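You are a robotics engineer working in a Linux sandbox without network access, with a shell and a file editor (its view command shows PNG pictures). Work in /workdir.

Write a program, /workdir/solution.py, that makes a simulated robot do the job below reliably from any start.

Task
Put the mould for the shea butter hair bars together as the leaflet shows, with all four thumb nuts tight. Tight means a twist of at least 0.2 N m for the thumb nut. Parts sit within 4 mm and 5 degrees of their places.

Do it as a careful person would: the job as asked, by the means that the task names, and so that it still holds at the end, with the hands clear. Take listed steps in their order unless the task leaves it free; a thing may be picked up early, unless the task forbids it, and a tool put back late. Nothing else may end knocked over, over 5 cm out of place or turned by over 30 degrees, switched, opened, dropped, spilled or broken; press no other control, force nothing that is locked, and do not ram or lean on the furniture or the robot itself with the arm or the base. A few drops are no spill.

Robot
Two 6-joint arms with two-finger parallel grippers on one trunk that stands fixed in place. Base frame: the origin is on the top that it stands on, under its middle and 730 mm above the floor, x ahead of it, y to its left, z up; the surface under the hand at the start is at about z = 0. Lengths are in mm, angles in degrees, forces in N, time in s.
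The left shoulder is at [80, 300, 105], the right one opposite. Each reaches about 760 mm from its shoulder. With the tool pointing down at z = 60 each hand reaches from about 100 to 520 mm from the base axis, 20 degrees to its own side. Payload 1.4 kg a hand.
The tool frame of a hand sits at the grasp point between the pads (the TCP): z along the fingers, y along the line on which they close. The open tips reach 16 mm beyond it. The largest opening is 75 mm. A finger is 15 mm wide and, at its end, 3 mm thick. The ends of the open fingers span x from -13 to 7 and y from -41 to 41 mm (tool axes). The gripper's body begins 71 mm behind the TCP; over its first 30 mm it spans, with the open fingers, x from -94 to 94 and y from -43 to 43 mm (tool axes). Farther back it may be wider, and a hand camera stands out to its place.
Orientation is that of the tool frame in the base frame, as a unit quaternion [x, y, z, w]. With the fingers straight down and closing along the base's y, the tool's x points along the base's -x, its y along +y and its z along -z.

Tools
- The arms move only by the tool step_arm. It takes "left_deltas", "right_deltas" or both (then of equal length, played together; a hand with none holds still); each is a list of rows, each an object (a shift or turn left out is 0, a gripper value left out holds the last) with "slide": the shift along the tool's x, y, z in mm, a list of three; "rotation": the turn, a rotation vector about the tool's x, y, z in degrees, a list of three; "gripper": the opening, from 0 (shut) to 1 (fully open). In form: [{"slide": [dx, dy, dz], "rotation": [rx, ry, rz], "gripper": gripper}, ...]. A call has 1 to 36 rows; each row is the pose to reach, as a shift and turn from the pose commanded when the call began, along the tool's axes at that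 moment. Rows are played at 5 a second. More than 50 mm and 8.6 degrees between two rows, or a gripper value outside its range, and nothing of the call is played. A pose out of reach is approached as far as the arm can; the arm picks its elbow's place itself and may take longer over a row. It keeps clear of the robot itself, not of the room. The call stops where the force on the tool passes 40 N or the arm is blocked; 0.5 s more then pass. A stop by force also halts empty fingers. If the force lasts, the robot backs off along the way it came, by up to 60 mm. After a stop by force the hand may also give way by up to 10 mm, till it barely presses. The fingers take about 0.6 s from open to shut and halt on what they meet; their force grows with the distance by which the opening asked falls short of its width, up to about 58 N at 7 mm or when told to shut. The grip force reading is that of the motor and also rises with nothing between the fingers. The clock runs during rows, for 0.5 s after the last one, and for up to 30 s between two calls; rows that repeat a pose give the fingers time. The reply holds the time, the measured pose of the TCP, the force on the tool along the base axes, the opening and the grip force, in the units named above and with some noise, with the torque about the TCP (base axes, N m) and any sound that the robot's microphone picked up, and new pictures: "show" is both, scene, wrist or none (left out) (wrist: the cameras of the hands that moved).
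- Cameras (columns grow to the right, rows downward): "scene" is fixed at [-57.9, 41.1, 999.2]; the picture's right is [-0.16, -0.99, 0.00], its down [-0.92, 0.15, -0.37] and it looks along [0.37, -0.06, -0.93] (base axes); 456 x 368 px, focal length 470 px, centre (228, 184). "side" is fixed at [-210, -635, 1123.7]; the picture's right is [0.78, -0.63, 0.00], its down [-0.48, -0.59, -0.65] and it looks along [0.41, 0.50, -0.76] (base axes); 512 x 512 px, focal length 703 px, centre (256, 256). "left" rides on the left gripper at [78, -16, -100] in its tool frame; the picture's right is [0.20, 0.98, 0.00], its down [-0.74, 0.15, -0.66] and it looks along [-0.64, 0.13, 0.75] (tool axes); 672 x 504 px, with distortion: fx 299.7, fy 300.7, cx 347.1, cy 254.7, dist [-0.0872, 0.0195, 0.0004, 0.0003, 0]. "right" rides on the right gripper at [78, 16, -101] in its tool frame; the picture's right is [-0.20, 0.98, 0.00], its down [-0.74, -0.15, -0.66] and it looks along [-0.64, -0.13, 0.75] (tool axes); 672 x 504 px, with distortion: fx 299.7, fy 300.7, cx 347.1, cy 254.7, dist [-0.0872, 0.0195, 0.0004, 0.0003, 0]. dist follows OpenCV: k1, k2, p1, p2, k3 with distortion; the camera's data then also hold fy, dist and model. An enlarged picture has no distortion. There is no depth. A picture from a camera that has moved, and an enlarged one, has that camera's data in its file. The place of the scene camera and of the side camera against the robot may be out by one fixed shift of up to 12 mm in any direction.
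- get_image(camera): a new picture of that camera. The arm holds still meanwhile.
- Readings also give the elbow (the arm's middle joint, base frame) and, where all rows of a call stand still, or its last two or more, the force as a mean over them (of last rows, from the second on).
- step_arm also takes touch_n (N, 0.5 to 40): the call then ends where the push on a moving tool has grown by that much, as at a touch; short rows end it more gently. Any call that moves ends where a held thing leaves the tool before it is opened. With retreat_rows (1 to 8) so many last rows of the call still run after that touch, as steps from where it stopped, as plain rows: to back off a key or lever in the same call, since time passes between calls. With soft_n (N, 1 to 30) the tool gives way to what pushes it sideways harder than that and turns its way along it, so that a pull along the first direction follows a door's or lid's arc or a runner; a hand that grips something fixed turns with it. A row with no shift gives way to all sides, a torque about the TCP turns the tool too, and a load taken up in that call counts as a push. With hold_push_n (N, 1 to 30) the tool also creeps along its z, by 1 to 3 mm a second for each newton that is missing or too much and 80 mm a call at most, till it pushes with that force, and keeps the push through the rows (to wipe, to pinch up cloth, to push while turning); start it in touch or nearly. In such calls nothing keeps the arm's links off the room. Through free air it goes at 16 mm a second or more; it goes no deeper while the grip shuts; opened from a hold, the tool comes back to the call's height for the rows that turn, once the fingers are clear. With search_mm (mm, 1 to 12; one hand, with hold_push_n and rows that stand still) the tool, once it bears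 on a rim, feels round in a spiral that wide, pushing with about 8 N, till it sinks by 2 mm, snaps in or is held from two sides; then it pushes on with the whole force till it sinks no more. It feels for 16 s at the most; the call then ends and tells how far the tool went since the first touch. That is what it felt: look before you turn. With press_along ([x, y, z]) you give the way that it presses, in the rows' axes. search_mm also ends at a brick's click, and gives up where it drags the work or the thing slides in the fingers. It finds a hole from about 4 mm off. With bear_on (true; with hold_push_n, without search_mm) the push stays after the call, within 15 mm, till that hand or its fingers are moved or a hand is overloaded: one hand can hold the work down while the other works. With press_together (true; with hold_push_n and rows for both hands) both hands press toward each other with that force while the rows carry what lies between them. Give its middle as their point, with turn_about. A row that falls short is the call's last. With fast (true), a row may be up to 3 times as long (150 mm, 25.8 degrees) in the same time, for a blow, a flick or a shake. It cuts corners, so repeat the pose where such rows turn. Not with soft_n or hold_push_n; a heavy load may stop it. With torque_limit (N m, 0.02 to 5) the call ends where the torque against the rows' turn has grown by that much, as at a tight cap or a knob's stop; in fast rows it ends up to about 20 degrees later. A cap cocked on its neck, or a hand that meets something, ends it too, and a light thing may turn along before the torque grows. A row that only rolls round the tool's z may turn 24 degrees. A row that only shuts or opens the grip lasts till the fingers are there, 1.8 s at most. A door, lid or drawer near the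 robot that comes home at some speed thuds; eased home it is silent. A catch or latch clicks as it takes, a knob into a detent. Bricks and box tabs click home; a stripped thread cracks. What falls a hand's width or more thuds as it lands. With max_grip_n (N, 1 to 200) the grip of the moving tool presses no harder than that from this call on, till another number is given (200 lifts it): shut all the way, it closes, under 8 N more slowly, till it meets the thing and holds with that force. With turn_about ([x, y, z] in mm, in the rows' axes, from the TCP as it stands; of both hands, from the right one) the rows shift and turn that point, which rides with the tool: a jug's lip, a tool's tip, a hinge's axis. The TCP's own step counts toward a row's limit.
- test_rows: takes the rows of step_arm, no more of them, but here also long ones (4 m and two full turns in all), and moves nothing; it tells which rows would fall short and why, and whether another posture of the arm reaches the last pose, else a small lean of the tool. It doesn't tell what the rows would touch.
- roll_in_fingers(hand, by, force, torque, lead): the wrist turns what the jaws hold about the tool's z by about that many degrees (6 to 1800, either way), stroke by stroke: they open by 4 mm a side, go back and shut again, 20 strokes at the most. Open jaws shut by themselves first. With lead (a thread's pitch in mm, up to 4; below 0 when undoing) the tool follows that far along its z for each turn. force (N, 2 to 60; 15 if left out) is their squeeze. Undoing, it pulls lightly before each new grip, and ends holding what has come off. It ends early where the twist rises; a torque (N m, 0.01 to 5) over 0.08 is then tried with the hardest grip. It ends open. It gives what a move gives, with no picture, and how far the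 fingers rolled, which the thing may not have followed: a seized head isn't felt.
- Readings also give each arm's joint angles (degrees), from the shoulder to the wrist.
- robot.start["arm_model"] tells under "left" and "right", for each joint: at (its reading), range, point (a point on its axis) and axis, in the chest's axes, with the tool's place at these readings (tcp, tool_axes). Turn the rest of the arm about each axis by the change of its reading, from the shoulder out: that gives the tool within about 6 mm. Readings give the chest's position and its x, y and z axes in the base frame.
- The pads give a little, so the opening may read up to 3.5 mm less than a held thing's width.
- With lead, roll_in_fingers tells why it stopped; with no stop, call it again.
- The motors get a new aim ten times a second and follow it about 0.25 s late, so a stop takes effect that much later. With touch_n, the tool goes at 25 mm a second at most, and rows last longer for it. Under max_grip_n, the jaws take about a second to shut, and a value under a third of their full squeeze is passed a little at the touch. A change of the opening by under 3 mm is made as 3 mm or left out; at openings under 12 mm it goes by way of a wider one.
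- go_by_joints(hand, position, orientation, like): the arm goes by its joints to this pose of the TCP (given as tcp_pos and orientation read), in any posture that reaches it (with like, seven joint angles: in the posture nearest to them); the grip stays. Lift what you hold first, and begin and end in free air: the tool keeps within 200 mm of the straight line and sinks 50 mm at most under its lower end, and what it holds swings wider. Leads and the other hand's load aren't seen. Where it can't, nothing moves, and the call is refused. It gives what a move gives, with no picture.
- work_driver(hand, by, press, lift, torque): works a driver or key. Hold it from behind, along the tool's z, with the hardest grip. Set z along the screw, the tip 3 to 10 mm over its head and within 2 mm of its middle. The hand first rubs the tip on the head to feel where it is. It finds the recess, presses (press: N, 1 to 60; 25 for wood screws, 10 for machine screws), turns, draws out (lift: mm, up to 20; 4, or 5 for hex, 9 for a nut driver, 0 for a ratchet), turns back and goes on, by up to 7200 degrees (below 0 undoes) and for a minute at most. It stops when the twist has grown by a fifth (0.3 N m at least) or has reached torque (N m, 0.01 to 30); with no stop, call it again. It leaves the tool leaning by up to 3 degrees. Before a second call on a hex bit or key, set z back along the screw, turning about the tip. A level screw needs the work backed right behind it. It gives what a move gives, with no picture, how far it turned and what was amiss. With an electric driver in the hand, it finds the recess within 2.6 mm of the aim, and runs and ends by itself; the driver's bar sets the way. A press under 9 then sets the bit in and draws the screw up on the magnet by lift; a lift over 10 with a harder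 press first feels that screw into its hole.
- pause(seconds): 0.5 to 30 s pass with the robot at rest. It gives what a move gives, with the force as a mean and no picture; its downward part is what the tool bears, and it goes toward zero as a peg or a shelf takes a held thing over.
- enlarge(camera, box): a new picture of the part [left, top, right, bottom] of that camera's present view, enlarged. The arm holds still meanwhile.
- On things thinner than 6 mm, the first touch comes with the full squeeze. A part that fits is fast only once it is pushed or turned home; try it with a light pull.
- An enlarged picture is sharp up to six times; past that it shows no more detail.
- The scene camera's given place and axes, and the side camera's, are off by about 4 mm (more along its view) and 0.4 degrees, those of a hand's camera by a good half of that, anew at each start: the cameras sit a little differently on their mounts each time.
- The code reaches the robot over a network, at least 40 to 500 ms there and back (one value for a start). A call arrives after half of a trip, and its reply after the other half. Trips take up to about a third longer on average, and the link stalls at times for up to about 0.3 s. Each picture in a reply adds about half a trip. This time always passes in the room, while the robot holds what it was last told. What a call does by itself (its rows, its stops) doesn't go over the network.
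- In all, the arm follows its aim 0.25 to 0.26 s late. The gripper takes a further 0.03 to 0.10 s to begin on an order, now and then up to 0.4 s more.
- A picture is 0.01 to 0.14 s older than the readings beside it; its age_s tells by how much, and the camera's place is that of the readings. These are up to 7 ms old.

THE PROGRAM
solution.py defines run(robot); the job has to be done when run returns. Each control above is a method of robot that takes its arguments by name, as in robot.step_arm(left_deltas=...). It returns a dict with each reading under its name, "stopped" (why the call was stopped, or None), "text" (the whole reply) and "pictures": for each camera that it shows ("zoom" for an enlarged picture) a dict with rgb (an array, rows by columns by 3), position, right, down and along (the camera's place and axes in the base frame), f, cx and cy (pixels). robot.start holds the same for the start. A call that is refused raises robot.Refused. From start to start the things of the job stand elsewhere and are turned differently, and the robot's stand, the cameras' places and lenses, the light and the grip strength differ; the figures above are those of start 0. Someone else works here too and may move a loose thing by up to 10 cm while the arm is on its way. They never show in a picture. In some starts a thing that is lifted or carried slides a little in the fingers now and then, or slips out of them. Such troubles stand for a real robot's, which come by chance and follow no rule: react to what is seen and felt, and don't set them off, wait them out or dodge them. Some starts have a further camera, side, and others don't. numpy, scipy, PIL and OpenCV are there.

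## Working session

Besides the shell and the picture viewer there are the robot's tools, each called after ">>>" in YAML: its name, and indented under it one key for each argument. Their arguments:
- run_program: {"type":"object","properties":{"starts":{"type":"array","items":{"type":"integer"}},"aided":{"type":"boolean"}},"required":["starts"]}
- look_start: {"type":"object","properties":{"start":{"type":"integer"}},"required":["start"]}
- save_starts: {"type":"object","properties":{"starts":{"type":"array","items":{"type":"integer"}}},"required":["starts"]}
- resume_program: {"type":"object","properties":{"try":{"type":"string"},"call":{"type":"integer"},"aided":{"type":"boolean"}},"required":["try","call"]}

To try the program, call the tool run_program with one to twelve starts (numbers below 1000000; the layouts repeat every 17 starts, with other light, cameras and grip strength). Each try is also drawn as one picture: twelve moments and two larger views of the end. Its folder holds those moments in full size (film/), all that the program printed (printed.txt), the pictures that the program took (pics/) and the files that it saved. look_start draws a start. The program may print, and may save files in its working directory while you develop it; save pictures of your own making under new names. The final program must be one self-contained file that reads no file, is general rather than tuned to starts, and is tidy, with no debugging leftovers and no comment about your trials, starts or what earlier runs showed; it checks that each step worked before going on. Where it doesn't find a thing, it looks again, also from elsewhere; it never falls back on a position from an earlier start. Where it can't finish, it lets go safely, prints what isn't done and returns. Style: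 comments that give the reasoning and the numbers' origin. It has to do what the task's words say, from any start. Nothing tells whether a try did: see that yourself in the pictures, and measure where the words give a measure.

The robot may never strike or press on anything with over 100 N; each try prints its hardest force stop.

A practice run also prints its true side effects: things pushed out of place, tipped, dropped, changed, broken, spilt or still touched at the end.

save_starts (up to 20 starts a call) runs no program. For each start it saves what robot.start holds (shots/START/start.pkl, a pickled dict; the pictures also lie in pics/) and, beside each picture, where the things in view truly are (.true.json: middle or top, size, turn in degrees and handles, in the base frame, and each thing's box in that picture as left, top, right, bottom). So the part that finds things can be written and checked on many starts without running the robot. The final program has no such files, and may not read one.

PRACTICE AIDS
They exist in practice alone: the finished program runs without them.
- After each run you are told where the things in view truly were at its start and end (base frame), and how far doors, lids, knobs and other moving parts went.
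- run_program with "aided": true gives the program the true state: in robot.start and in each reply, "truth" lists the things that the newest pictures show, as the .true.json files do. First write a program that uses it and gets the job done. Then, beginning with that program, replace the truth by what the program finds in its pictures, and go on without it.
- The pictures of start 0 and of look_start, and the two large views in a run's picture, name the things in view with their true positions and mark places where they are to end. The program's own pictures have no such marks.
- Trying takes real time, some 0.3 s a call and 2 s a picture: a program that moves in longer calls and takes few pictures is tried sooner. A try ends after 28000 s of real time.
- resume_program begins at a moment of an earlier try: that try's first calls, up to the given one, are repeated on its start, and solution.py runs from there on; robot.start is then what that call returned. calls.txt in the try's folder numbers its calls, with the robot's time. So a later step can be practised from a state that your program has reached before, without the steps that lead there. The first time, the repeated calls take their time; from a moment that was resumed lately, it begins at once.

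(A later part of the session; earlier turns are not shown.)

```bash
cd /workdir; cat src/i_job.py
```

```text
# ----------------------------------------------------------------------------------------------
# The job.
# ----------------------------------------------------------------------------------------------
# The height at which a part meets what guides it, and the turns that leave it the same.
ENTRY = {"wall": STUD_TOP, "end": RIM, "long": RIM, "cross": RIM, "bar": STUD_TOP, "nut": STUD_TOP}
GUIDES = {"end": "wall", "long": "end", "cross": "wall"}
TURNS = {"wall": [0], "end": [0], "long": [0, 180], "cross": [0, 180], "bar": [0, 180], "nut": range(0, 360, 20)}
NUT_OPENING = NUT[0] + 18
NUT_GRASP = GRASPS["nut"].poses[GRASPS["nut"].final][0]
HOVER = 7.0                # a move ends up to 3 mm low
# The cost of putting a part down and taking it again; the thinner it is, the less surely it stands by itself.
SECOND_GRASP = {"wall": 6, "end": 14, "long": 40, "cross": 40, "bar": 6, "nut": 6}
# The studs and grooves take a part that is up to 1.4 mm off. Where it does not go in, these aims are tried in turn.
AIMS = [(0, 0), (0, 0), (0, 1.2), (0, -1.2), (1.4, 0), (-1.4, 0)]


def turned(kind, place):
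    """All poses of a part that fill this place."""
    return np.array([place @ flat_pose(0, 0, 0, yaw) for yaw in TURNS[kind]])


class Job(Bench):
    def __init__(self, robot):
        super().__init__(robot)
        self.errand = None     # the place that the part in hand is to go to
        self.on_stud = None    # the place of a held nut that has been turned on its stud, until a pull has tested it
        self.turning = None    # the arm and the nut, while that is on its thread but not yet tight
        self.put_down = []     # the parts that have been put on the table, each time anew
        self.shunned = {}      # extra costs of the grasps, by part and arm

    def seat(self, kind, place):
        """Where a part ends. One that goes into grooves is lined up with them, as their walls have play."""
        guides = [part for part in self.riders(self.base) if part.kind == GUIDES.get(kind)]
        if guides:
            notches = np.vstack([apply(inverse(place) @ guide.local, guide.shape.notches) for guide in guides])
            first, last = sorted(notches[np.abs(notches[:, 1]) < 10], key=lambda notch: notch[0])
            middle, way = (first + last) / 2, last - first
            place = place @ flat_pose(middle[0], middle[1], 0, math.degrees(math.atan2(way[1], way[0])))
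        return self.base.pose() @ place

    def put_costs(self, arm, kind, place):
        """For each grasp, the cost of putting a part in this place with it."""
        grasps, loose = GRASPS[kind], [part for part in self.parts if part.kind == kind and part.parent is None]
        tools, costs = (self.base.pose() @ turned(kind, place))[:, None] @ grasps.poses[grasps.final], np.full(len(grasps.poses), np.inf)
        costs[grasps.final] = Room(arm, loose, False, True).costs(grasps.width, tools, ENTRY[kind] + HOVER - place[2, 3]).min(0)
        if kind == "nut":    # the wrist rolls by 240 degrees at most; shorter strokes make slow work
            stroke = 2 * len(self.strokes(Room(arm, loose + self.base.family(), False, True), place, NUT_GRASP)[0])
            costs += ((240 - stroke) / 50) ** 2 if stroke >= 50 else np.inf
        return costs

    def take_costs(self, arm, part):
        grasps = grasps_for(part)
        costs = Room(arm, [part], planning=True).costs(grasps.width, part.pose() @ grasps.poses, grasps.rises)
        return costs + grasps.costs + self.shunned.get((part, arm, grasps), 0)

    def plan(self, parts):
        """Which of these like parts to take next, the arm and grasp for it, and its place; or else a spot on the table
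        from where it can be taken better. All are weighed together, so that the last one fits too."""
        kind = parts[0].kind
        places, grasps = self.free_places(kind), GRASPS[kind]
        # Costs by part or place, by arm and by grasp.
        take = np.array([[self.take_costs(arm, part) for arm in self.arms] for part in parts])
        put = np.array([[self.put_costs(arm, kind, place) for arm in self.arms] for place in places])
        direct = take[:, None] + put
        again = SECOND_GRASP[kind] * 4.0 ** np.array([self.put_down.count(part) for part in parts])
        twice = (take + again[:, None, None])[:, None] + (put + grasps.costs).min((1, 2))[:, None, None]
        least = np.minimum(direct, twice).min((2, 3)).clip(0, 999)
        order = min(itertools.permutations(range(len(places)), len(parts)), key=lambda o: least[range(len(o)), o].sum())
        i, j = min(enumerate(order), key=lambda pair: least[pair])
        part, costs, spots = parts[i], np.array([direct[i, j], twice[i, j]]), None
        for margin in (6, 0):
            for way, a, g in cheapest(costs, 60):
                arm, spot = self.arms[a], None
                if not self.within_reach(arm, part, g, margin):
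                    continue
                if way:
                    spots, onward = self.spots(part, put[j]) if spots is None else (spots, onward)
                    there = onward + Room(arm, [part], planning=True).costs(grasps.width, spots @ grasps.poses[g], 20)
                    if not np.isfinite(there).any():
                        continue
                    spot = spots[np.argmin(there)]
                TRACE("say", f"plan {kind} {arm.name} cost {costs[way, a, g]:.1f} spot {way} margin {margin} grasp {grasps.poses[g][:3, 3]} {grasps.poses[g][:3, 2]}")  # DBG
                return part, arm, g, places[j], spot
        raise Hemmed(part)

    def within_reach(self, arm, part, g, margin):
        """Near an arm's foot, asks the robot whether it would go to this grasp and margin mm further in."""
        grasps, room = grasps_for(part), Room(arm, [part], planning=True)
        T = part.pose() @ grasps.poses[g]
        inward = min([(*each.kinematics.base, T[2, 3]) - T[:3, 3] for each in self.arms], key=np.linalg.norm)
        if np.linalg.norm(inward) > 220:
            return True
        self.withdraw(self.other(arm), self.other(arm).post)
        opening, near = room.opening_for(grasps.width, T), shifted(T, grasps.rises[g] * UP)
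        low = arm.posture(np.array([near, T, shifted(T, margin * unit(inward)), shifted(near, margin * unit(inward))]))
        return arm.allowed([*room.column(near, opening)[::-1], *low], opening)

    def spots(self, part, put):
        """Poses for a part on the table, clear of all known things and where the first picture shows no others,
        and the cost of going on from each, given that of placing it with each arm and grasp."""
        grid = itertools.product(range(130, 460, 30), self.base.middle()[1] + np.arange(-420, 421, 30), range(0, 360, 20))
        poses = np.array([flat_pose(x, y, 0, yaw) for x, y, yaw in grid])
        poses = poses[self.world.random.permutation(len(poses))[:4000]]
        footprint = np.unique(hull_points(part.shape) * (1, 1, 0), axis=0)
        around = apply(poses, np.vstack([footprint, footprint * (1 + 50 / part.shape.size)]))    # 25 mm for the fingers
        seen = apply(inverse(self.overview.camera.pose()), around)
        edges, shrink = self.overview.maps([], 8)
        plain = look_up((edges.max(0)[None], shrink), 0, self.overview.project(seen)) < 0.15
        ours = self.first_room.distances(around) < 45    # a wall hides that much of the table behind it
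        bare = (self.overview.shows(seen, 10) & (plain | ours)).all(1)
        gaps = bare * Room(self.arms[0], [part], planning=True).distances(apply(poses, footprint)).min(1)
        poses = poses[gaps > (30 if (gaps > 30).sum() > 10 else 15)][:300]
        grasps, onward = GRASPS[part.kind], np.full(len(poses), np.inf)
        for arm, costs in zip(self.arms, put + grasps.costs):
            for g in np.argsort(costs)[:10]:
                take = Room(arm, [part], loaded=False, planning=True).costs(grasps.width, poses @ grasps.poses[g], grasps.rises[g])
                onward = np.minimum(onward, take + costs[g])
        return poses, onward

    def steer(self, arm, point, shift, yaw):
        """Shifts a point that rides with the hand a little, level, and turns it. The wrist's joints do it finest."""
        J = jacobian(arm.links, point)[[0, 1, 5], 3:] * np.c_[[1, 1, 2]]
        arm.nudge(np.r_[0, 0, 0, np.linalg.solve(J.T @ J + 0.02 * np.eye(3), J.T @ (*shift[:2], 2 * yaw))])

    def descend(self, arm, T, opening):
        """From the height for carrying straight down to a tool pose."""
        above = [q for q in Room(arm).column(T, opening) if arm.tool_at(q)[2, 3] < arm.tool.pose()[2, 3] - 10]
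        goal = arm.posture(T)
        if arm.leeway(goal) < 0.5:
            raise Trouble(f"out of the {arm.name} arm's reach")
        arm.go([*above[::-1], goal], 20)

    def pick(self, arm, part, g):
        grasps, name = grasps_for(part), NAMES[part.kind]
        grasp = grasps.poses[g]
        near = shifted(grasp, grasps.rises[g] * grasps.up)
        opening = Room(arm, [part]).opening_for(grasps.width, part.pose() @ (near if grasps.flat else grasp))
        slack = (opening - grasps.width) / 2
        self.travel(arm, Room(arm).column(part.pose() @ near, opening)[-1], opening)
        self.sight(arm, part, surely_in_view=False)
        for _ in range(4):
            self.descend(arm, part.pose() @ near, opening)
            self.sight(arm, part)
            miss = inverse(part.pose() @ near) @ arm.tool.pose()
            TRACE("say", f"near {miss[:3, 3]} {turn_of(miss)}")  # DBG
            if abs(miss[1, 3]) < max(slack - 1.5, 2) and np.linalg.norm(miss[:3, 3]) < 6:
                break
        arm.straight(part.pose() @ grasp, 8, free=not grasps.flat)
        for _ in range(3):
            self.sight(arm, part)
            goal, tool = part.pose() @ grasp, arm.tool.pose()
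            miss, turn = goal[:3, 3] - tool[:3, 3], turn_of(goal @ inverse(tool))
            TRACE("say", f"at grasp {miss} {turn}")  # DBG
            if miss[2] < -5:
                raise Trouble(f"the fingers did not get down beside the {name}")
            if abs(miss @ tool[:3, 1]) < 1.3 and np.linalg.norm(miss[:2]) < 2.5 and abs(turn[2]) < 1.5:
                break
            self.steer(arm, tool[:3, 3], miss, turn[2])
        if grasps.flat:    # 3 mm past the touch, so that the soft wrist sets both fingertips down
            arm.straight(shifted(part.pose() @ grasp, -4.5 * UP), 3, free=False)
        self.seize(arm, part, grasps, g)
        self.draw_out(arm, 16)

    def seize(self, arm, part, grasps, g):
        """Shuts the fingers on a part; on the edges of a flat one with 20 N, which will not buckle it."""
        local, opening, grasp = inverse(arm.tool.pose()) @ part.pose(), arm.opening, grasps.poses[g]
        arm.grip(0, 20 if grasps.flat else 200)
        arm.least = max(0.8, grasps.width - 4)    # the pads give by up to 3.5
        if not arm.least < arm.opening < grasps.width + 2:
            width = arm.opening
            arm.grip(opening)
            raise Trouble(f"the fingers shut to {width:.1f} mm on the {NAMES[part.kind]}")
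        if part.parent is self.block:
            self.block.shove(1, 0.5)
        # The jaws have squared the part and brought it to their middle.
        across, middle = local[:3, :3] @ grasp[:3, 1], apply(local, grasp[:3, 3])
        part.put(arm.tool, pose(middle * (1, 0, 1), np.degrees(np.cross(across, (0, 1, 0)))) @ shifted(local, -middle))
        part.loosen([0.7, 0.25, 0.7, 0.25, 0.7, 0.25], parents_axes=True)
        arm.held = part

    def draw_out(self, arm, least):
        """Lifts a held part straight up by at least so much, and out of the mould's studs and grooves if it is in them."""
        part = arm.held
        inside = (np.abs(apply(inverse(self.base.pose()), part.middle())[:2]) < np.array(PLATE[:2]) / 2).all()
        rise = max(least, inside * (ENTRY[part.kind] + HOVER - self.height_of(part)))
        if rise > 3:
            arm.straight(shifted(arm.tool.pose(), rise * UP), 6, free=False)

    def bring(self, arm, poses, rise):
        """Carries the held part to above the best of these poses, and returns that one's number."""
        self.rise(arm)
        tools = np.array(poses) @ inverse(arm.held.local)
        costs = Room(arm, loaded=False).costs(arm.held.shape.size[1], tools, rise).clip(0, 99) - arm.leeway(arm.posture(tools)) / 100
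        best = int(np.argmin(costs))
        entry = shifted(poses[best], (rise - HOVER) * UP) @ inverse(arm.held.local)
        self.travel(arm, Room(arm).column(entry, arm.opening)[-1])
        return best

    def let_go(self, arm):
        """Opens the fingers and lifts them clear of the part."""
        part, arm.held = arm.held, None
        arm.grip(Room(arm, [part]).opening_for(part.shape.size[1], arm.tool.pose()))
        arm.go(Room(arm).column(arm.tool.pose(), arm.opening)[:2], 10, free=False)

    def set_down(self, arm, spot):
        part = arm.held
        self.bring(arm, [spot], 20)
        self.look(arm)
        self.descend(arm, shifted(spot, 12 * UP) @ inverse(part.local), arm.opening)
        self.look(arm)
        arm.straight(shifted(spot, -1.5 * UP) @ inverse(part.local), 5, free=False)
        part.lie(flat_pose(*part.pose()[:2, 3], 0, yaw_of(part.pose())), 2, 2)
        self.put_down.append(part)
        self.let_go(arm)
        self.sight(arm, part)

    def check_held(self, arm):
        if not self.check(arm, arm.held):
            raise Trouble(f"the {arm.held.kind} does not show over the mould")

    def shoulder(self, arm, q, T):
        """The turn of the joints by which the shoulder alone lifts a part by 1 mm. With the other joints stuck in
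        their friction, that is the straightest short move the arm can make."""
        return np.eye(6)[1] / jacobian(arm.chain(q), T[:3, 3])[2, 1]

    def line_up(self, arm, place, aim):
        """Brings the held part to where the shoulder alone will lower it into its guides."""
        part, half = arm.held, arm.held.shape.size[0] / 2
        for _ in range(7):
            goal = shifted(self.seat(part.kind, place), (ENTRY[part.kind] - place[2, 3]) * UP) @ pose((*aim, 0))
            T, q = part.pose(), arm.posture(goal @ inverse(part.local))
            height = T[2, 3] - goal[2, 3]
            lift = self.shoulder(arm, arm.q, T)
            landing = arm.tool_at(arm.q - height * lift) @ part.local
            miss, turn = goal[:3, 3] - landing[:3, 3], turn_of(goal @ inverse(landing))
            yaw = 0 if part.kind == "nut" else turn[2]
            worst = np.linalg.norm(miss[:2]) + half * abs(math.radians(yaw))
            TRACE("say", f"line up {miss} {turn} height {height:.1f} worst {worst:.2f} leeway {arm.leeway(q):.1f}")  # DBG
            if worst > 5 or not 2.5 < height < 12 or np.linalg.norm(turn[:2]) > 2:
                if arm.leeway(q) < -1:
                    raise Trouble(f"the {part.kind} cannot be held straight over its place")
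                arm.go([q + HOVER * self.shoulder(arm, q, goal)], 12)
< truncated lines 245-450 >
...:
                TRACE("say", f"fetch {part.kind} {arm.name} cost {costs[a, g]:.1f} grasp {grasps.poses[g][:3, 3]} {grasps.poses[g][:3, 2]}")  # DBG
                return self.fetch(arm, part, g)
        raise Hemmed(part)

    def make_room(self, part):
        """Picks up the nearest loose part within the fingers' room of this one, to be laid aside."""
        def apart(other):
            return cdist(*[apply(each.pose(), hull_points(each.shape)) for each in (part, other)]).min()

        loose = [other for other in self.parts if other is not part and other.parent is not self.base]
        for other in sorted([other for other in loose if apart(other) < 40 and grasps_for(other).upright], key=apart):
            for a, g in cheapest(np.array([self.take_costs(arm, other) for arm in self.arms]), 10):
                if self.within_reach(self.arms[a], other, g, 4):
                    TRACE("say", f"make room: {other.kind} {apart(other):.0f} mm from the {part.kind}")  # DBG
                    return self.fetch(self.arms[a], other, g)
        raise Trouble(f"no hand can take the {NAMES[part.kind]} to its place")

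    def fetch(self, arm, part, g):
        """Picks up a part that is not to go straight to its place."""
        self.errand = None
        self.withdraw(self.other(arm), self.other(arm).post)
        with self.shunning(part, arm, grasps_for(part), g):
            self.pick(arm, part, g)

    def meeting(self, giver, taker, costs):
        """A pose in the air for the giver's part, and the taker's grasp there, given the costs of its grasps."""
        part, random = giver.held, self.world.random
        grasps, back = GRASPS[part.kind].poses, pose((0, 0, -STAND_OFF))
        rooms = Room(giver, [taker]), Room(taker, [giver, part])

        def weigh(poses, g):
            tools = poses @ inverse(part.local), poses @ grasps[g]
            q = [arm.posture(np.array([T, T @ back])) for arm, T in zip((giver, taker), tools)]
            # The farther a wrist is swung aside, the more its joints have to turn for a small correction of the tool.
            leeway = np.array([giver.leeway(q[0]), taker.leeway(q[1])])
            lack = np.maximum(8 - np.fmin(leeway, leeway * np.sin(np.radians(q)[..., 4])).min((0, 1)), 0)
            fit = cheapest(np.where(lack < 60, lack, np.inf), 400)[:, 0]
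            sums, balls = costs[g[fit]] + 3 * lack[fit], []
            for room, postures in zip(rooms, q):
                postures = postures[:, fit]
                things, own, height = np.min(room.clearance(postures, 60), 1)
                sums = (sums + 20 * (ramp(things, 50, 10) + ramp(own, 30, 0) + ramp(height, CARRY_HEIGHT + 10, 60))
                        + (((postures[0] - room.arm.aside(-40)) / (60, 60, 60, 90, 50, 120)) ** 2).sum(1))
                balls.append(room.arm.balls(postures[0], 60))
            for (some, radii), (others, _) in (balls, balls[::-1]):    # each arm against the other's links
                apart = np.linalg.norm(some[:, :, None] - others[:, None, -LINK_BALLS:], axis=-1).min(2) - radii - 48
                sums = sums + 20 * ramp(apart.min(1), 50, 0)
            order = np.argsort(sums)[:20]
            return poses[fit[order]], g[fit[order]], sums[order]

        poses = giver.tool_at(giver.within_range(random.normal(giver.aside(-40), (20, 20, 20, 50, 40, 80), (20000, 6)))) @ part.local
        poses[:, :3, 3] = random.normal((320, 0, 240), (60, 80, 50), (len(poses), 3))
        poses, g, sums = weigh(poses, random.choice(cheapest(costs, 60)[:, 0], len(poses)))
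        TRACE("say", f"meeting first {sums}")  # DBG
        for spread in (20, 20, 20, 12, 12, 6) * (len(poses) > 0):
            shakes = [pose(*random.normal(0, (1.5 * spread, spread / 1.5), (3, 2)).T) for _ in range(20 * len(poses))]
            poses, g, sums = weigh(np.vstack([poses, np.repeat(poses, 20, 0) @ shakes]), np.r_[g, np.repeat(g, 20)])
        if not len(poses) or sums[0] - costs[g[0]] > 20:
            raise Trouble("the hands have no room to meet")
        TRACE("say", f"meeting cost {sums[0]:.1f} of which grasp {costs[g[0]]:.1f} at {poses[0][:3, 3]} up {poses[0][:3, 2].round(2).tolist()} grasp {grasps[g[0]][:3, 3]} {grasps[g[0]][:3, 2]}")  # DBG
        return poses[0], g[0]

    def back_off(self, arm, opening):
        arm.regain()
        arm.grip(opening)
        arm.straight(arm.tool.pose() @ pose((0, 0, -STAND_OFF)), free=False)

    def hand_over(self, giver):
        """Turns a part the right way up by passing it to the other hand, which takes it by its top."""
        part, taker = giver.held, self.other(giver)
        grasps, places = GRASPS[part.kind], self.free_places(part.kind)
        self.withdraw(taker, taker.post)
        self.rise(giver)
        self.look(giver)
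        put, gaps = np.array([self.put_costs(taker, part.kind, P) for P in places]), room_for_two(part.local, giver.opening, grasps)
        costs = put.min(0).clip(0, 12) + grasps.costs + self.shunned.get((part, taker, grasps), 0) + 8 * ramp(gaps, 20, 0) ** 2
        if gaps.max() < HAND_GAP / 3:
            raise Trouble(f"the other hand has no room on the {NAMES[part.kind]}")
        T, g = self.meeting(giver, taker, np.where(gaps > min(2 * HAND_GAP, gaps.max() - 1.5), costs, np.inf))
        self.travel(giver, giver.posture(T @ inverse(part.local)))
        self.look(giver)
        opening = grasps.width + SPARE
        self.travel(taker, taker.posture(part.pose() @ grasps.poses[g] @ pose((0, 0, -STAND_OFF))), opening)
        giver.tool.loosen([4, 4, 4, 1, 1, 1])    # no picture has yet shown the arms' errors in postures like these
        with self.shunning(part, taker, grasps, g):
            try:
                self.reach_across(taker, part, grasps.poses[g])
                self.seize(taker, part, grasps, g)
            except Trouble:
                self.back_off(taker, opening)
                raise
        giver.held = None
        self.errand = places[np.argmin(put[:, g])] if np.isfinite(put[:, g]).any() else None
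        self.back_off(giver, giver.opening + SPARE)

    def reach_across(self, arm, part, grasp):
        """Brings the fingers along their length to a part in the other hand, looking again at each stage."""
        for back in (STAND_OFF, 65, 35, 0):
            for _ in range(4):
                part.loosen([0.5] * 6)
                view = arm.view()
                measure(self.world, view, [part])
                TRACE("view", self, view, "own")  # DBG
                if not part.agrees() and (part.in_view() or back < STAND_OFF):
                    raise Trouble(f"the {NAMES[part.kind]} does not show in the other hand")
                goal = part.pose() @ grasp @ pose((0, 0, -back))
                distance, angle = gap(goal, arm.tool.pose())
                TRACE("say", f"reach across {back} off {(inverse(goal) @ arm.tool.pose())[:3, 3]} {angle:.1f} match {part.match:.2f}")  # DBG
                if distance < 2 + back / 15 and angle < 3 or arm.leeway(arm.posture(goal)) < 0:
                    break
                arm.straight(goal, 8)
            if back < 50 and gap(goal, arm.tool.pose())[0] > 6:
                raise Trouble(f"the {arm.name} hand does not get to the {NAMES[part.kind]} in the other hand")

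    def recover(self):
        """After a trouble: sees what the hands still hold, and lifts them clear."""
        for arm in self.arms:
            arm.regain()
            if arm.held and self.on_stud is not None and arm.opening > arm.least:
                self.stays(arm)
            part = arm.held
            if self.turning and self.turning[0] is arm:
                arm.grip(NUT_OPENING, relax=True)
            elif part:
                self.on_stud = None
                self.look(arm)
                if arm.opening < arm.least or not (part.agrees() or self.slid_far(arm)):
                    print(f"the {NAMES[part.kind]} has left the {arm.name} hand")
                    TRACE("say", f"DROPPED {part.kind} at {part.middle()}")  # DBG
                    arm.held = None
                    self.lose(part)
                    arm.grip(min(FULLY_OPEN, arm.opening + SPARE))
                else:
                    self.draw_out(arm, 0)
            self.rise(arm)

    def slid_far(self, arm):
        """Looks for a part that is still between the fingers, but has turned in them or slid along them."""
        part, view = arm.held, arm.view()
        saved, best, best_state, start = self.world.save(), 0, None, part.local
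        for turn, slide in itertools.product(range(-60, 61, 15), (0, 8)):
            part.put(arm.tool, pose((0, 0, 8 + slide), (0, turn, 0)) @ shifted(start, -8 * UP))
            part.loosen([6, 0.3, 6, 0.3, 6, 0.3], parents_axes=True)
            measure(self.world, view, [part])
            if part.agrees() and part.evidence > best:
                best, best_state = part.evidence, self.world.save()
            self.world.restore(saved)
        self.world.restore(best_state or saved)
        return best_state is not None

    @contextlib.contextmanager
    def shunning(self, part, arm, grasps, g):
        """If what is done with a grasp fails, makes that grasp and those much like it dearer."""
        try:
            yield
        except Trouble:
            alike = np.linalg.norm(turn_of(inverse(grasps.poses[g]) @ grasps.poses), axis=1) < 15
            self.shunned[part, arm, grasps] = self.shunned.get((part, arm, grasps), 0) + 3 * alike + 3 * (np.arange(len(alike)) == g)
            raise

    def lay_aside(self, arm):
        """Stands what a hand holds on a bare spot of the table."""
        part = arm.held
        put = np.min([[self.put_costs(each, part.kind, P) for each in self.arms] for P in self.free_places(part.kind)], 0)
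        spots, onward = self.spots(part, put)
        if part.kind == "nut":
            # If the hand cannot lean far enough, the nut is let go askew. It rights itself from up to 38 degrees,
            # the angle at which its centre of mass (9.2 high) comes over the edge of its hub.
            lean = math.degrees(math.atan2(part.local[0, 2], -part.local[2, 2]))
            askew = np.clip(lean, *LOW_LEANS) - lean
            spots = shifted(spots @ pose(turn=askew * part.local[1, :3]), HUB_RADIUS * abs(math.sin(math.radians(askew))) * UP)
        costs = onward.clip(0, 99) + Room(arm, loaded=False).costs(arm.opening, spots @ inverse(part.local), 20)
        if not np.isfinite(costs).any():
            raise Trouble(f"there is no room for the {NAMES[part.kind]} on the table")
        self.set_down(arm, spots[np.argmin(costs)])

    def take_stock(self, part):
        """Counts a part that has been found again as in its place if it is there, or as on its stud."""
        local, kind = inverse(self.base.pose()) @ part.pose(), part.kind
        for place in self.free_places(kind):
            off = local[:3, 3] - place[:3, 3]
            if kind == "nut" and np.linalg.norm(off[:2]) < 3 and off[2] > -3 and local[2, 2] > 0.98:
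                self.turning = min(self.arms, key=lambda arm: self.put_costs(arm, kind, place).min()), part
                return part.put(self.base, shifted(place, off[2] * UP), [0.2, 0.2, 2, 0.3, 0.3, 0])
            for P in turned(kind, place):
                if np.all(np.less(gap(P, local), (3.5, 4))):
                    return part.put(self.base, P, [0.7, 0.6, 0.1, 0.3, 0.05, 0.4])

    def step(self, kind):
        """Moves one part on: to its place, to the other hand, or to a spot from where it can be taken better."""
        if self.turning:
            return self.go_on_screwing(*self.turning)
        for arm in self.arms:
            if arm.held and not from_top(inverse(arm.held.local)):
                return self.hand_over(arm)
            if arm.held:    # after a trouble or a hand-over: once as it is, then with a fresh grasp
                place, self.errand = self.errand, None
                self.withdraw(self.other(arm), self.other(arm).post)
                return self.lay_aside(arm) if place is None else self.insert(arm, place)
        for part in list(self.lost):
            self.hunt(part)
            del self.lost[part], self.empty[:]
            return self.take_stock(part)
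        if self.missing():
            self.survey()
        self.choose_posts()
        parts = [part for part in self.parts if part.kind == kind and part.parent is not self.base]
        upright = [part for part in parts if grasps_for(part).upright]
        try:
            if not upright:    # one that has fallen over comes last, when its fellows are out of the fingers' way
                return self.fetch_overturned(parts[0])
            part, arm, grasp, place, spot = self.plan(upright)
        except Hemmed as hemmed:
            return self.make_room(*hemmed.args)
        self.errand, watcher = place if spot is None else None, self.other(arm)
        self.withdraw(watcher, watcher.post)
        self.sight(watcher, self.base)
        with self.shunning(part, arm, GRASPS[kind], grasp):
            self.pick(arm, part, grasp)
            return self.insert(arm, place) if spot is None else self.set_down(arm, spot)

    def undone(self, kind):
        return len(self.free_places(kind)) + (kind == "nut" and self.turning is not None)

    def assemble(self):
        for kind, places in STEPS.items():
            steps, troubled = 2 * len(places) + 14, False    # two grasps for each part, and some more for troubles
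            while self.undone(kind):
                TRACE("checkpoint", self, kind)  # DBG
                if not steps:
                    raise Hopeless(f"too many troubles with the {NAMES[kind]}")
                steps -= 1
                try:
                    if troubled:
                        self.recover()
                    troubled = False
                    self.step(kind)
                except (Trouble, ValueError) as trouble:    # a posture out of reach is NaN, which may end in the latter
                    print(f"{trouble}; trying again")
                    TRACE("say", f"TROUBLE {trouble}", "" if isinstance(trouble, Trouble) else traceback.format_exc())  # DBG
                    troubled = True

    def finish(self):
        """Puts down what a hand still holds, takes both hands away from the work, and tells how the job stands."""
        for arm in self.arms:
            try:
                self.recover()
                if arm.held:
                    self.lay_aside(arm)
                self.withdraw(arm, arm.post)
            except (Trouble, ValueError) as trouble:
                print(trouble)
                if arm.held:
                    with contextlib.suppress(Trouble):
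                        arm.grip(FULLY_OPEN / 2)
                    arm.held = None
        left = [f"{self.undone(kind)} x {NAMES[kind]}" for kind in STEPS if self.undone(kind)]
        print("not done: " + ", ".join(left) if left else "the mould is together and its four nuts are tight")
```

```bash
cd /workdir; sed -n 243,452p src/i_job.py
```

```text
                    raise Trouble(f"the {part.kind} cannot be held straight over its place")
                arm.go([q + HOVER * self.shoulder(arm, q, goal)], 12)
            elif worst > 0.9:
                self.steer(arm, T[:3, 3], miss, yaw)
            else:
                return
            self.check_held(arm)

    def height_of(self, part):
        """Of the highest point of a part's underside over the base."""
        T = inverse(self.base.pose()) @ part.pose()
        return T[2, 3] + abs(T[2, 0]) * part.shape.size[0] / 2

    def insert(self, arm, place):
        part, kind = arm.held, arm.held.kind
        options = turned(kind, place)
        if kind == "nut":
            options = self.arc(arm, part, shifted(place, (STUD_TOP - place[2, 3]) * UP), inverse(part.local))[0][4:5]
            options[:, 2, 3] = place[2, 3]
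        place = options[self.bring(arm, self.base.pose() @ options, ENTRY[kind] - place[2, 3] + HOVER)]
        self.check_held(arm)
        for aim in AIMS:
            self.line_up(arm, place, aim)
            lift = self.shoulder(arm, arm.q, part.pose())
            arm.go([arm.q - (self.height_of(part) - ENTRY[kind] + 8) * lift], 4, free=False)
            self.base.shove(0.3, 0.15)
            self.check_held(arm)
            TRACE("say", f"dipped {self.height_of(part) - ENTRY[kind]:.1f} {(inverse(self.seat(kind, place)) @ part.pose())[:3, 3]}")  # DBG
            if kind == "nut":
                if self.catch_thread(arm, place):
                    return self.screw(arm, part, firm=False)
            elif self.height_of(part) < ENTRY[kind] - 2.8:    # three times what a picture may be off by
                return self.lower(arm, place)
            else:
                arm.go([arm.q + HOVER * lift], 5, free=False)
            self.check_held(arm)
        raise Trouble(f"the {kind} does not go in")

    def lower(self, arm, place):
        """Lowers a part that is in its guides to its seat, lets go of it and checks that it sits there."""
        part, kind = arm.held, arm.held.kind
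        for press in (1, 3, 6):
            arm.straight(shifted(self.seat(kind, place), -press * UP) @ inverse(part.local), 7, free=False)
            self.base.shove(1, 0.5)
            self.check_held(arm)
            TRACE("say", f"lowered {(inverse(self.seat(kind, place)) @ part.pose())[:3, 3]} {self.height_of(part) - place[2, 3]:.1f}")  # DBG
            if self.height_of(part) < place[2, 3] + 2.5:
                break
        held_at = inverse(self.base.pose()) @ part.pose()
        seated = inverse(self.base.pose()) @ self.seat(kind, place)
        part.put(self.base, seated, [0.7, 0.6, 2, 0.7, 1, 0.4])
        self.let_go(arm)
        self.base.shove(1, 0.5)
        for local, spread in ((seated, [0.7, 0.6, 2, 0.7, 1, 0.4]), (held_at, [3, 3, 5, 3, 4, 2]), (held_at, [10] * 6)):
            part.put(self.base, local, spread)
            part.known = self.check(arm, part)
            if part.known:
                break
        miss = inverse(place) @ part.local
        TRACE("say", f"placed {miss[:3, 3]} {turn_of(miss)} match {part.match:.2f}")  # DBG
        distance, angle = gap(seated, part.local)
        if not part.known or distance > 3 or angle > 4:
            self.lose(part)
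            raise Trouble(f"the {kind} does not sit in its place")
        part.put(self.base, place @ flat_pose(*miss[:2, 3], 0, yaw_of(miss)), [0.4, 0.3, 0.1, 0.3, 0.05, 0.2])

    def strokes(self, room, at, grasp):
        """The longest clockwise turn that a hand with this grasp can give a nut at this pose on the base: the
        nut's poses, 2 degrees apart, and the arm's postures."""
        poses = np.array([at @ flat_pose(0, 0, 0, -yaw) for yaw in range(0, 720, 2)])
        q = room.arm.posture(self.base.pose() @ poses @ grasp)
        fit = room.arm.leeway(q) > 4
        fit[fit] = room.strain(q[fit], NUT_OPENING) < 12
        run = max(np.split(np.arange(len(fit)), np.flatnonzero(~fit)), key=len)[1:]
        return poses[run], q[run]

    def arc(self, arm, nut, at, grasp):
        """That turn as things stand, and the number of the posture in it that the arm is nearest to."""
        poses, q = self.strokes(Room(arm, [nut, *self.base.family()]), at, grasp)
        if len(q) < 20:
            raise Trouble(f"the {arm.name} hand has no room to turn the nut")
        return poses, q, int(np.argmin(np.abs(q[:, 5] - arm.q[5])))

    def catch_thread(self, arm, place):
        """Turns the held nut while pressing it on the stud, then pulls at it lightly. Returns whether it stays."""
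        nut = arm.held
        _, q, here = self.arc(arm, nut, shifted(place, (STUD_TOP - 7 - place[2, 3]) * UP), inverse(nut.local))
        self.on_stud = place
        arm.follow([*q[here + 1::3], q[-1]], free=False)
        self.base.shove(1, 0.5)
        self.check(arm, nut)
        TRACE("say", f"turned {(inverse(self.base.pose() @ place) @ nut.pose())[:3, 3]} lag {q[-1] - arm.q}")  # DBG
        if self.stays(arm):
            return True
        arm.follow(q[::-4] + (7 + HOVER) * self.shoulder(arm, arm.q, nut.pose()))
        return False

    def stays(self, arm):
        """Pulls lightly at a held nut that may be on its thread, and returns whether it is."""
        nut = arm.held
        arm.go([arm.q + HOVER * self.shoulder(arm, arm.q, nut.pose())], 5, free=False)
        self.check(arm, nut)
        height = self.height_of(nut)
        TRACE("say", f"pulled {(inverse(self.base.pose() @ self.on_stud) @ nut.pose())[:3, 3]}")  # DBG
        if height < STUD_TOP + 0.5:
            arm.held, self.turning = None, (arm, nut)
            nut.put(self.base, shifted(self.on_stud, (height - self.on_stud[2, 3]) * UP), [0.2, 0.2, 1, 0.3, 0.3, 0])
        self.on_stud = None
        return arm.held is None

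    def wind_back(self, arm, nut):
        """Opens the fingers and takes them back round a nut, 3 mm higher so that the tips clear the clamp bar.
        Returns how many degrees the next stroke has."""
        arm.grip(NUT_OPENING, relax=True)
        arm.regain()
        _, q, here = self.arc(arm, nut, nut.local, NUT_GRASP)
        back = q[here::-1] + 3 * self.shoulder(arm, arm.q, nut.pose())
        arm.follow([back[0], *back[3:-5:8], *back[-5::2], q[0], q[0]], fast=True)
        self.base.shove(1, 0.5)
        nut.loosen([0, 0, 0.5, 0, 0, 0])
        if not self.check(arm, nut):
            raise Trouble("the nut does not show on its stud")
        TRACE("say", f"wound back arc {2 * len(q)} nut {nut.local[2, 3] - RIM - BAR[2]:.1f} hand {(inverse(arm.tool.pose()) @ nut.pose())[:3, 3]} base {self.base.middle()} {yaw_of(self.base.pose()):.1f}")  # DBG
        return 2 * len(q)

    def spin(self, arm, nut):
        """One quick stroke. The call ends at 0.22 N m, though up to 20 degrees late; a grip of 40 N slips at
        about 0.55 N m and so spares the thread. Returns whether the nut resisted."""
        arm.grip(0, 40)
        _, q, here = self.arc(arm, nut, shifted(nut.local, -0.5 * UP), NUT_GRASP)
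        path = np.array([*q[here + 1:here + 4:2], *q[here + 7:-5:6], *q[-5::2]])
        aims = arm.aims_for(path, np.sign(np.diff(path, axis=0, prepend=q[here:here + 1])))
        try:
            for half in np.array_split(aims, 2):    # a row's turn has to be under half a turn to tell its sense
                arm.play(half, fast=True, torque_limit=0.22)
                TRACE("say", f"spin lag {arm.aim - arm.reading} M {arm.reply[arm.name + '_moment']} width {arm.opening}")  # DBG
                if arm.reply[arm.name + "_moment"][2] > 0.25:    # well over the wrist's own friction, 0.1 N m
                    return True
        except Stopped:
            if arm.opening < NUT[0] - 6:
                raise
            return True
        return False

    def tighten(self, arm, nut):
        """Twists with the hardest grip, 2 degrees at a time, and returns whether the nut has taken its torque."""
        arm.grip(0)
        _, q, here = self.arc(arm, nut, nut.local, NUT_GRASP)
        path, twists = q[here:here + 21] - q[here] + arm.q, []
        for before, goal in zip(path, path[1:]):
            senses = np.sign(goal - before) * (np.abs(goal - before) > 0.1)
            arm.play([arm.aims_for(goal, senses)] * 3)
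            twists.append(arm.reply[arm.name + "_moment"][2])
            TRACE("say", f"twist {twists[-1]} lag {arm.aim - arm.reading} F {arm.reply[arm.name + '_contact_force']} M {arm.reply[arm.name + '_moment']} width {arm.opening} {arm.reply[arm.name + '_finger_force']}")  # DBG
            # The task's 0.2 N m, 0.1 for the wrist's friction and 0.08 to spare, read five times; or once far more.
            if twists[-1] > 0.55 or np.sum(np.array(twists) > 0.38) >= 5:
                return True
        return False

    def screw(self, arm, nut, firm):
        """Runs a nut that the fingers are at down its stud, stroke by stroke, and tightens it."""
        turn = 0
        while turn < 4300:    # twice the six turns that take a nut from the stud's tip to its seat
            turn += self.wind_back(arm, nut)
            if not firm:
                firm = self.spin(arm, nut)
            elif self.tighten(arm, nut):
                break
            else:
                firm = False
        else:
            raise Trouble("the nut does not get tight")
        arm.grip(NUT_OPENING, relax=True)
        arm.go(Room(arm).column(arm.tool.pose(), arm.opening)[:2], 10, free=False)
        self.base.shove(1, 0.5)
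        nut.loosen([0, 0, 0.5, 0, 0, 0])
        seen = self.check(arm, nut)
        TRACE("say", f"nut done {nut.local[2, 3] - RIM - BAR[2]:.1f}")  # DBG
        if not seen or nut.local[2, 3] > RIM + BAR[2] + 2:
            raise Trouble("the nut is stiff, but not down on the clamp bar")
        self.turning = None

    def go_on_screwing(self, arm, nut):
        """Comes back from above to a nut that is on its thread."""
        def above():
            return shifted(self.base.pose() @ self.arc(arm, nut, nut.local, NUT_GRASP)[0][0] @ NUT_GRASP, 20 * UP)

        self.withdraw(self.other(arm), self.other(arm).post)
        self.travel(arm, Room(arm).column(above(), NUT_OPENING)[-1], NUT_OPENING)
        self.base.shove(3, 2)
        nut.loosen([0, 0, 2, 0, 0, 0])
        seen = self.check(arm, nut)
        self.descend(arm, above(), NUT_OPENING)
        if not (self.check(arm, nut) or seen):
            self.turning = None
            self.lose(nut)
            raise Trouble("the nut is not on its stud")
        self.screw(arm, nut, firm=True)

    def fetch_overturned(self, part):
        """Picks up a part that is not upright, if possible with the hand that need not put it in its place."""
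        grasps, places = grasps_for(part), self.free_places(part.kind)
        onward = [min(self.put_costs(arm, part.kind, place).min() for place in places) for arm in self.arms]
        costs = np.array([self.take_costs(arm, part) + min(cost, 15) for arm, cost in zip(self.arms, onward[::-1])])
        for a, g in cheapest(costs, 40):
            arm, grasp = self.arms[a], grasps.poses[g]
            useful = from_top(grasp) or room_for_two(inverse(grasp), grasps.width, GRASPS[part.kind]).max() > HAND_GAP
            if useful and self.within_reach(arm, part, g, 4):
                TRACE("say", f"fetch {part.kind} {arm.name} cost {costs[a, g]:.1f} grasp {grasps.poses[g][:3, 3]} {grasps.poses[g][:3, 2]}")  # DBG
                return self.fetch(arm, part, g)
```

```bash
cd /workdir; tail -n 130 runs/026_start314/calls.txt | cut -c1-220; ls runs/026_start314/pics | tail -20; ls runs/026_start314/film
```

```text
674 1273.2 s step_arm
675 1273.3 s get_image
676 1275.0 s step_arm
677 1277.7 s step_arm
678 1281.2 s step_arm
679 1284.8 s step_arm
680 1284.9 s get_image
681 1285.2 s enlarge
682 1288.0 s step_arm
683 1288.1 s get_image
684 1288.3 s enlarge
685 1291.0 s step_arm
686 1291.1 s get_image
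687 1291.3 s enlarge
688 1295.1 s step_arm
689 1295.1 s get_image
690 1295.4 s enlarge
691 1299.1 s step_arm
692 1299.2 s get_image
693 1299.4 s enlarge
694 1302.7 s step_arm
695 1302.8 s get_image
696 1303.0 s enlarge
697 1307.3 s step_arm
698 1308.1 s go_by_joints
699 1308.2 s get_image
700 1310.4 s step_arm
701 1312.4 s step_arm
702 1318.3 s step_arm
703 1326.1 s step_arm
704 1327.5 s step_arm
705 1327.6 s get_image
706 1330.7 s enlarge
707 1339.2 s step_arm
708 1340.6 s step_arm
709 1346.9 s step_arm
710 1346.9 s get_image
711 1349.5 s enlarge
712 1350.3 s get_image
713 1356.6 s step_arm
714 1356.7 s get_image
715 1359.0 s step_arm
716 1359.1 s get_image
717 1362.4 s step_arm
718 1362.5 s get_image
719 1364.5 s step_arm
720 1367.3 s step_arm
721 1369.3 s step_arm
722 1372.5 s step_arm
723 1372.5 s get_image
724 1372.8 s enlarge
725 1375.5 s step_arm
726 1375.5 s get_image
727 1375.7 s enlarge
728 1379.4 s step_arm
729 1379.5 s get_image
730 1379.7 s enlarge
731 1383.1 s step_arm
732 1383.2 s get_image
733 1383.4 s enlarge
734 1387.4 s step_arm
735 1388.1 s go_by_joints
736 1388.2 s get_image
737 1390.5 s step_arm
738 1392.4 s step_arm
739 1397.2 s step_arm
740 1397.2 s get_image
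741 1400.6 s enlarge
742 1405.9 s step_arm
743 1409.9 s step_arm
744 1410.0 s get_image
745 1413.0 s enlarge
746 1417.8 s step_arm
747 1421.3 s step_arm
748 1421.4 s get_image
749 1422.6 s enlarge
750 1425.8 s step_arm
751 1425.8 s get_image
752 1425.9 s enlarge
753 1428.4 s step_arm
754 1430.2 s step_arm
755 1430.3 s get_image
756 1430.4 s enlarge
757 1432.5 s step_arm
758 1434.3 s step_arm
759 1434.3 s get_image
760 1434.5 s enlarge
761 1437.0 s step_arm
762 1438.8 s step_arm
763 1438.8 s get_image
764 1438.9 s enlarge
765 1441.2 s step_arm
766 1443.0 s step_arm
767 1443.1 s get_image
768 1443.2 s enlarge
769 1445.3 s step_arm
770 1447.1 s step_arm
771 1447.2 s get_image
772 1447.3 s enlarge
773 1449.9 s step_arm
774 1451.7 s step_arm
775 1451.8 s get_image
776 1451.9 s enlarge
777 1454.2 s step_arm
778 1456.0 s step_arm
779 1456.1 s get_image
780 1456.2 s enlarge
781 1458.4 s step_arm
782 1460.2 s step_arm
783 1460.3 s get_image
784 1460.4 s enlarge
785 1462.5 s step_arm
786 1464.3 s step_arm
787 1464.4 s get_image
788 1464.5 s enlarge
789 1466.6 s step_arm
790 1468.5 s step_arm
791 1468.5 s get_image
792 1468.6 s enlarge
793 1470.8 s step_arm
794 1472.6 s step_arm
795 1472.7 s get_image
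796 1472.8 s enlarge
797 1475.1 s step_arm
798 1476.9 s step_arm
799 1477.0 s get_image
800 1477.1 s enlarge
801 1479.2 s step_arm
802 1484.0 s step_arm
803 1485.4 s step_arm
843_left.json
843_left.png
844_zoom.json
844_zoom.png
847_left.json
847_left.png
848_zoom.json
848_zoom.png
851_left.json
851_left.png
852_zoom.json
852_zoom.png
855_left.json
855_left.png
856_zoom.json
856_zoom.png
859_left.json
859_left.png
860_zoom.json
860_zoom.png
00_0s.png
01_56s.png
02_111s.png
03_159s.png
04_225s.png
05_360s.png
06_501s.png
07_767s.png
08_898s.png
09_1051s.png
10_1295s.png
11_1485s.png
```

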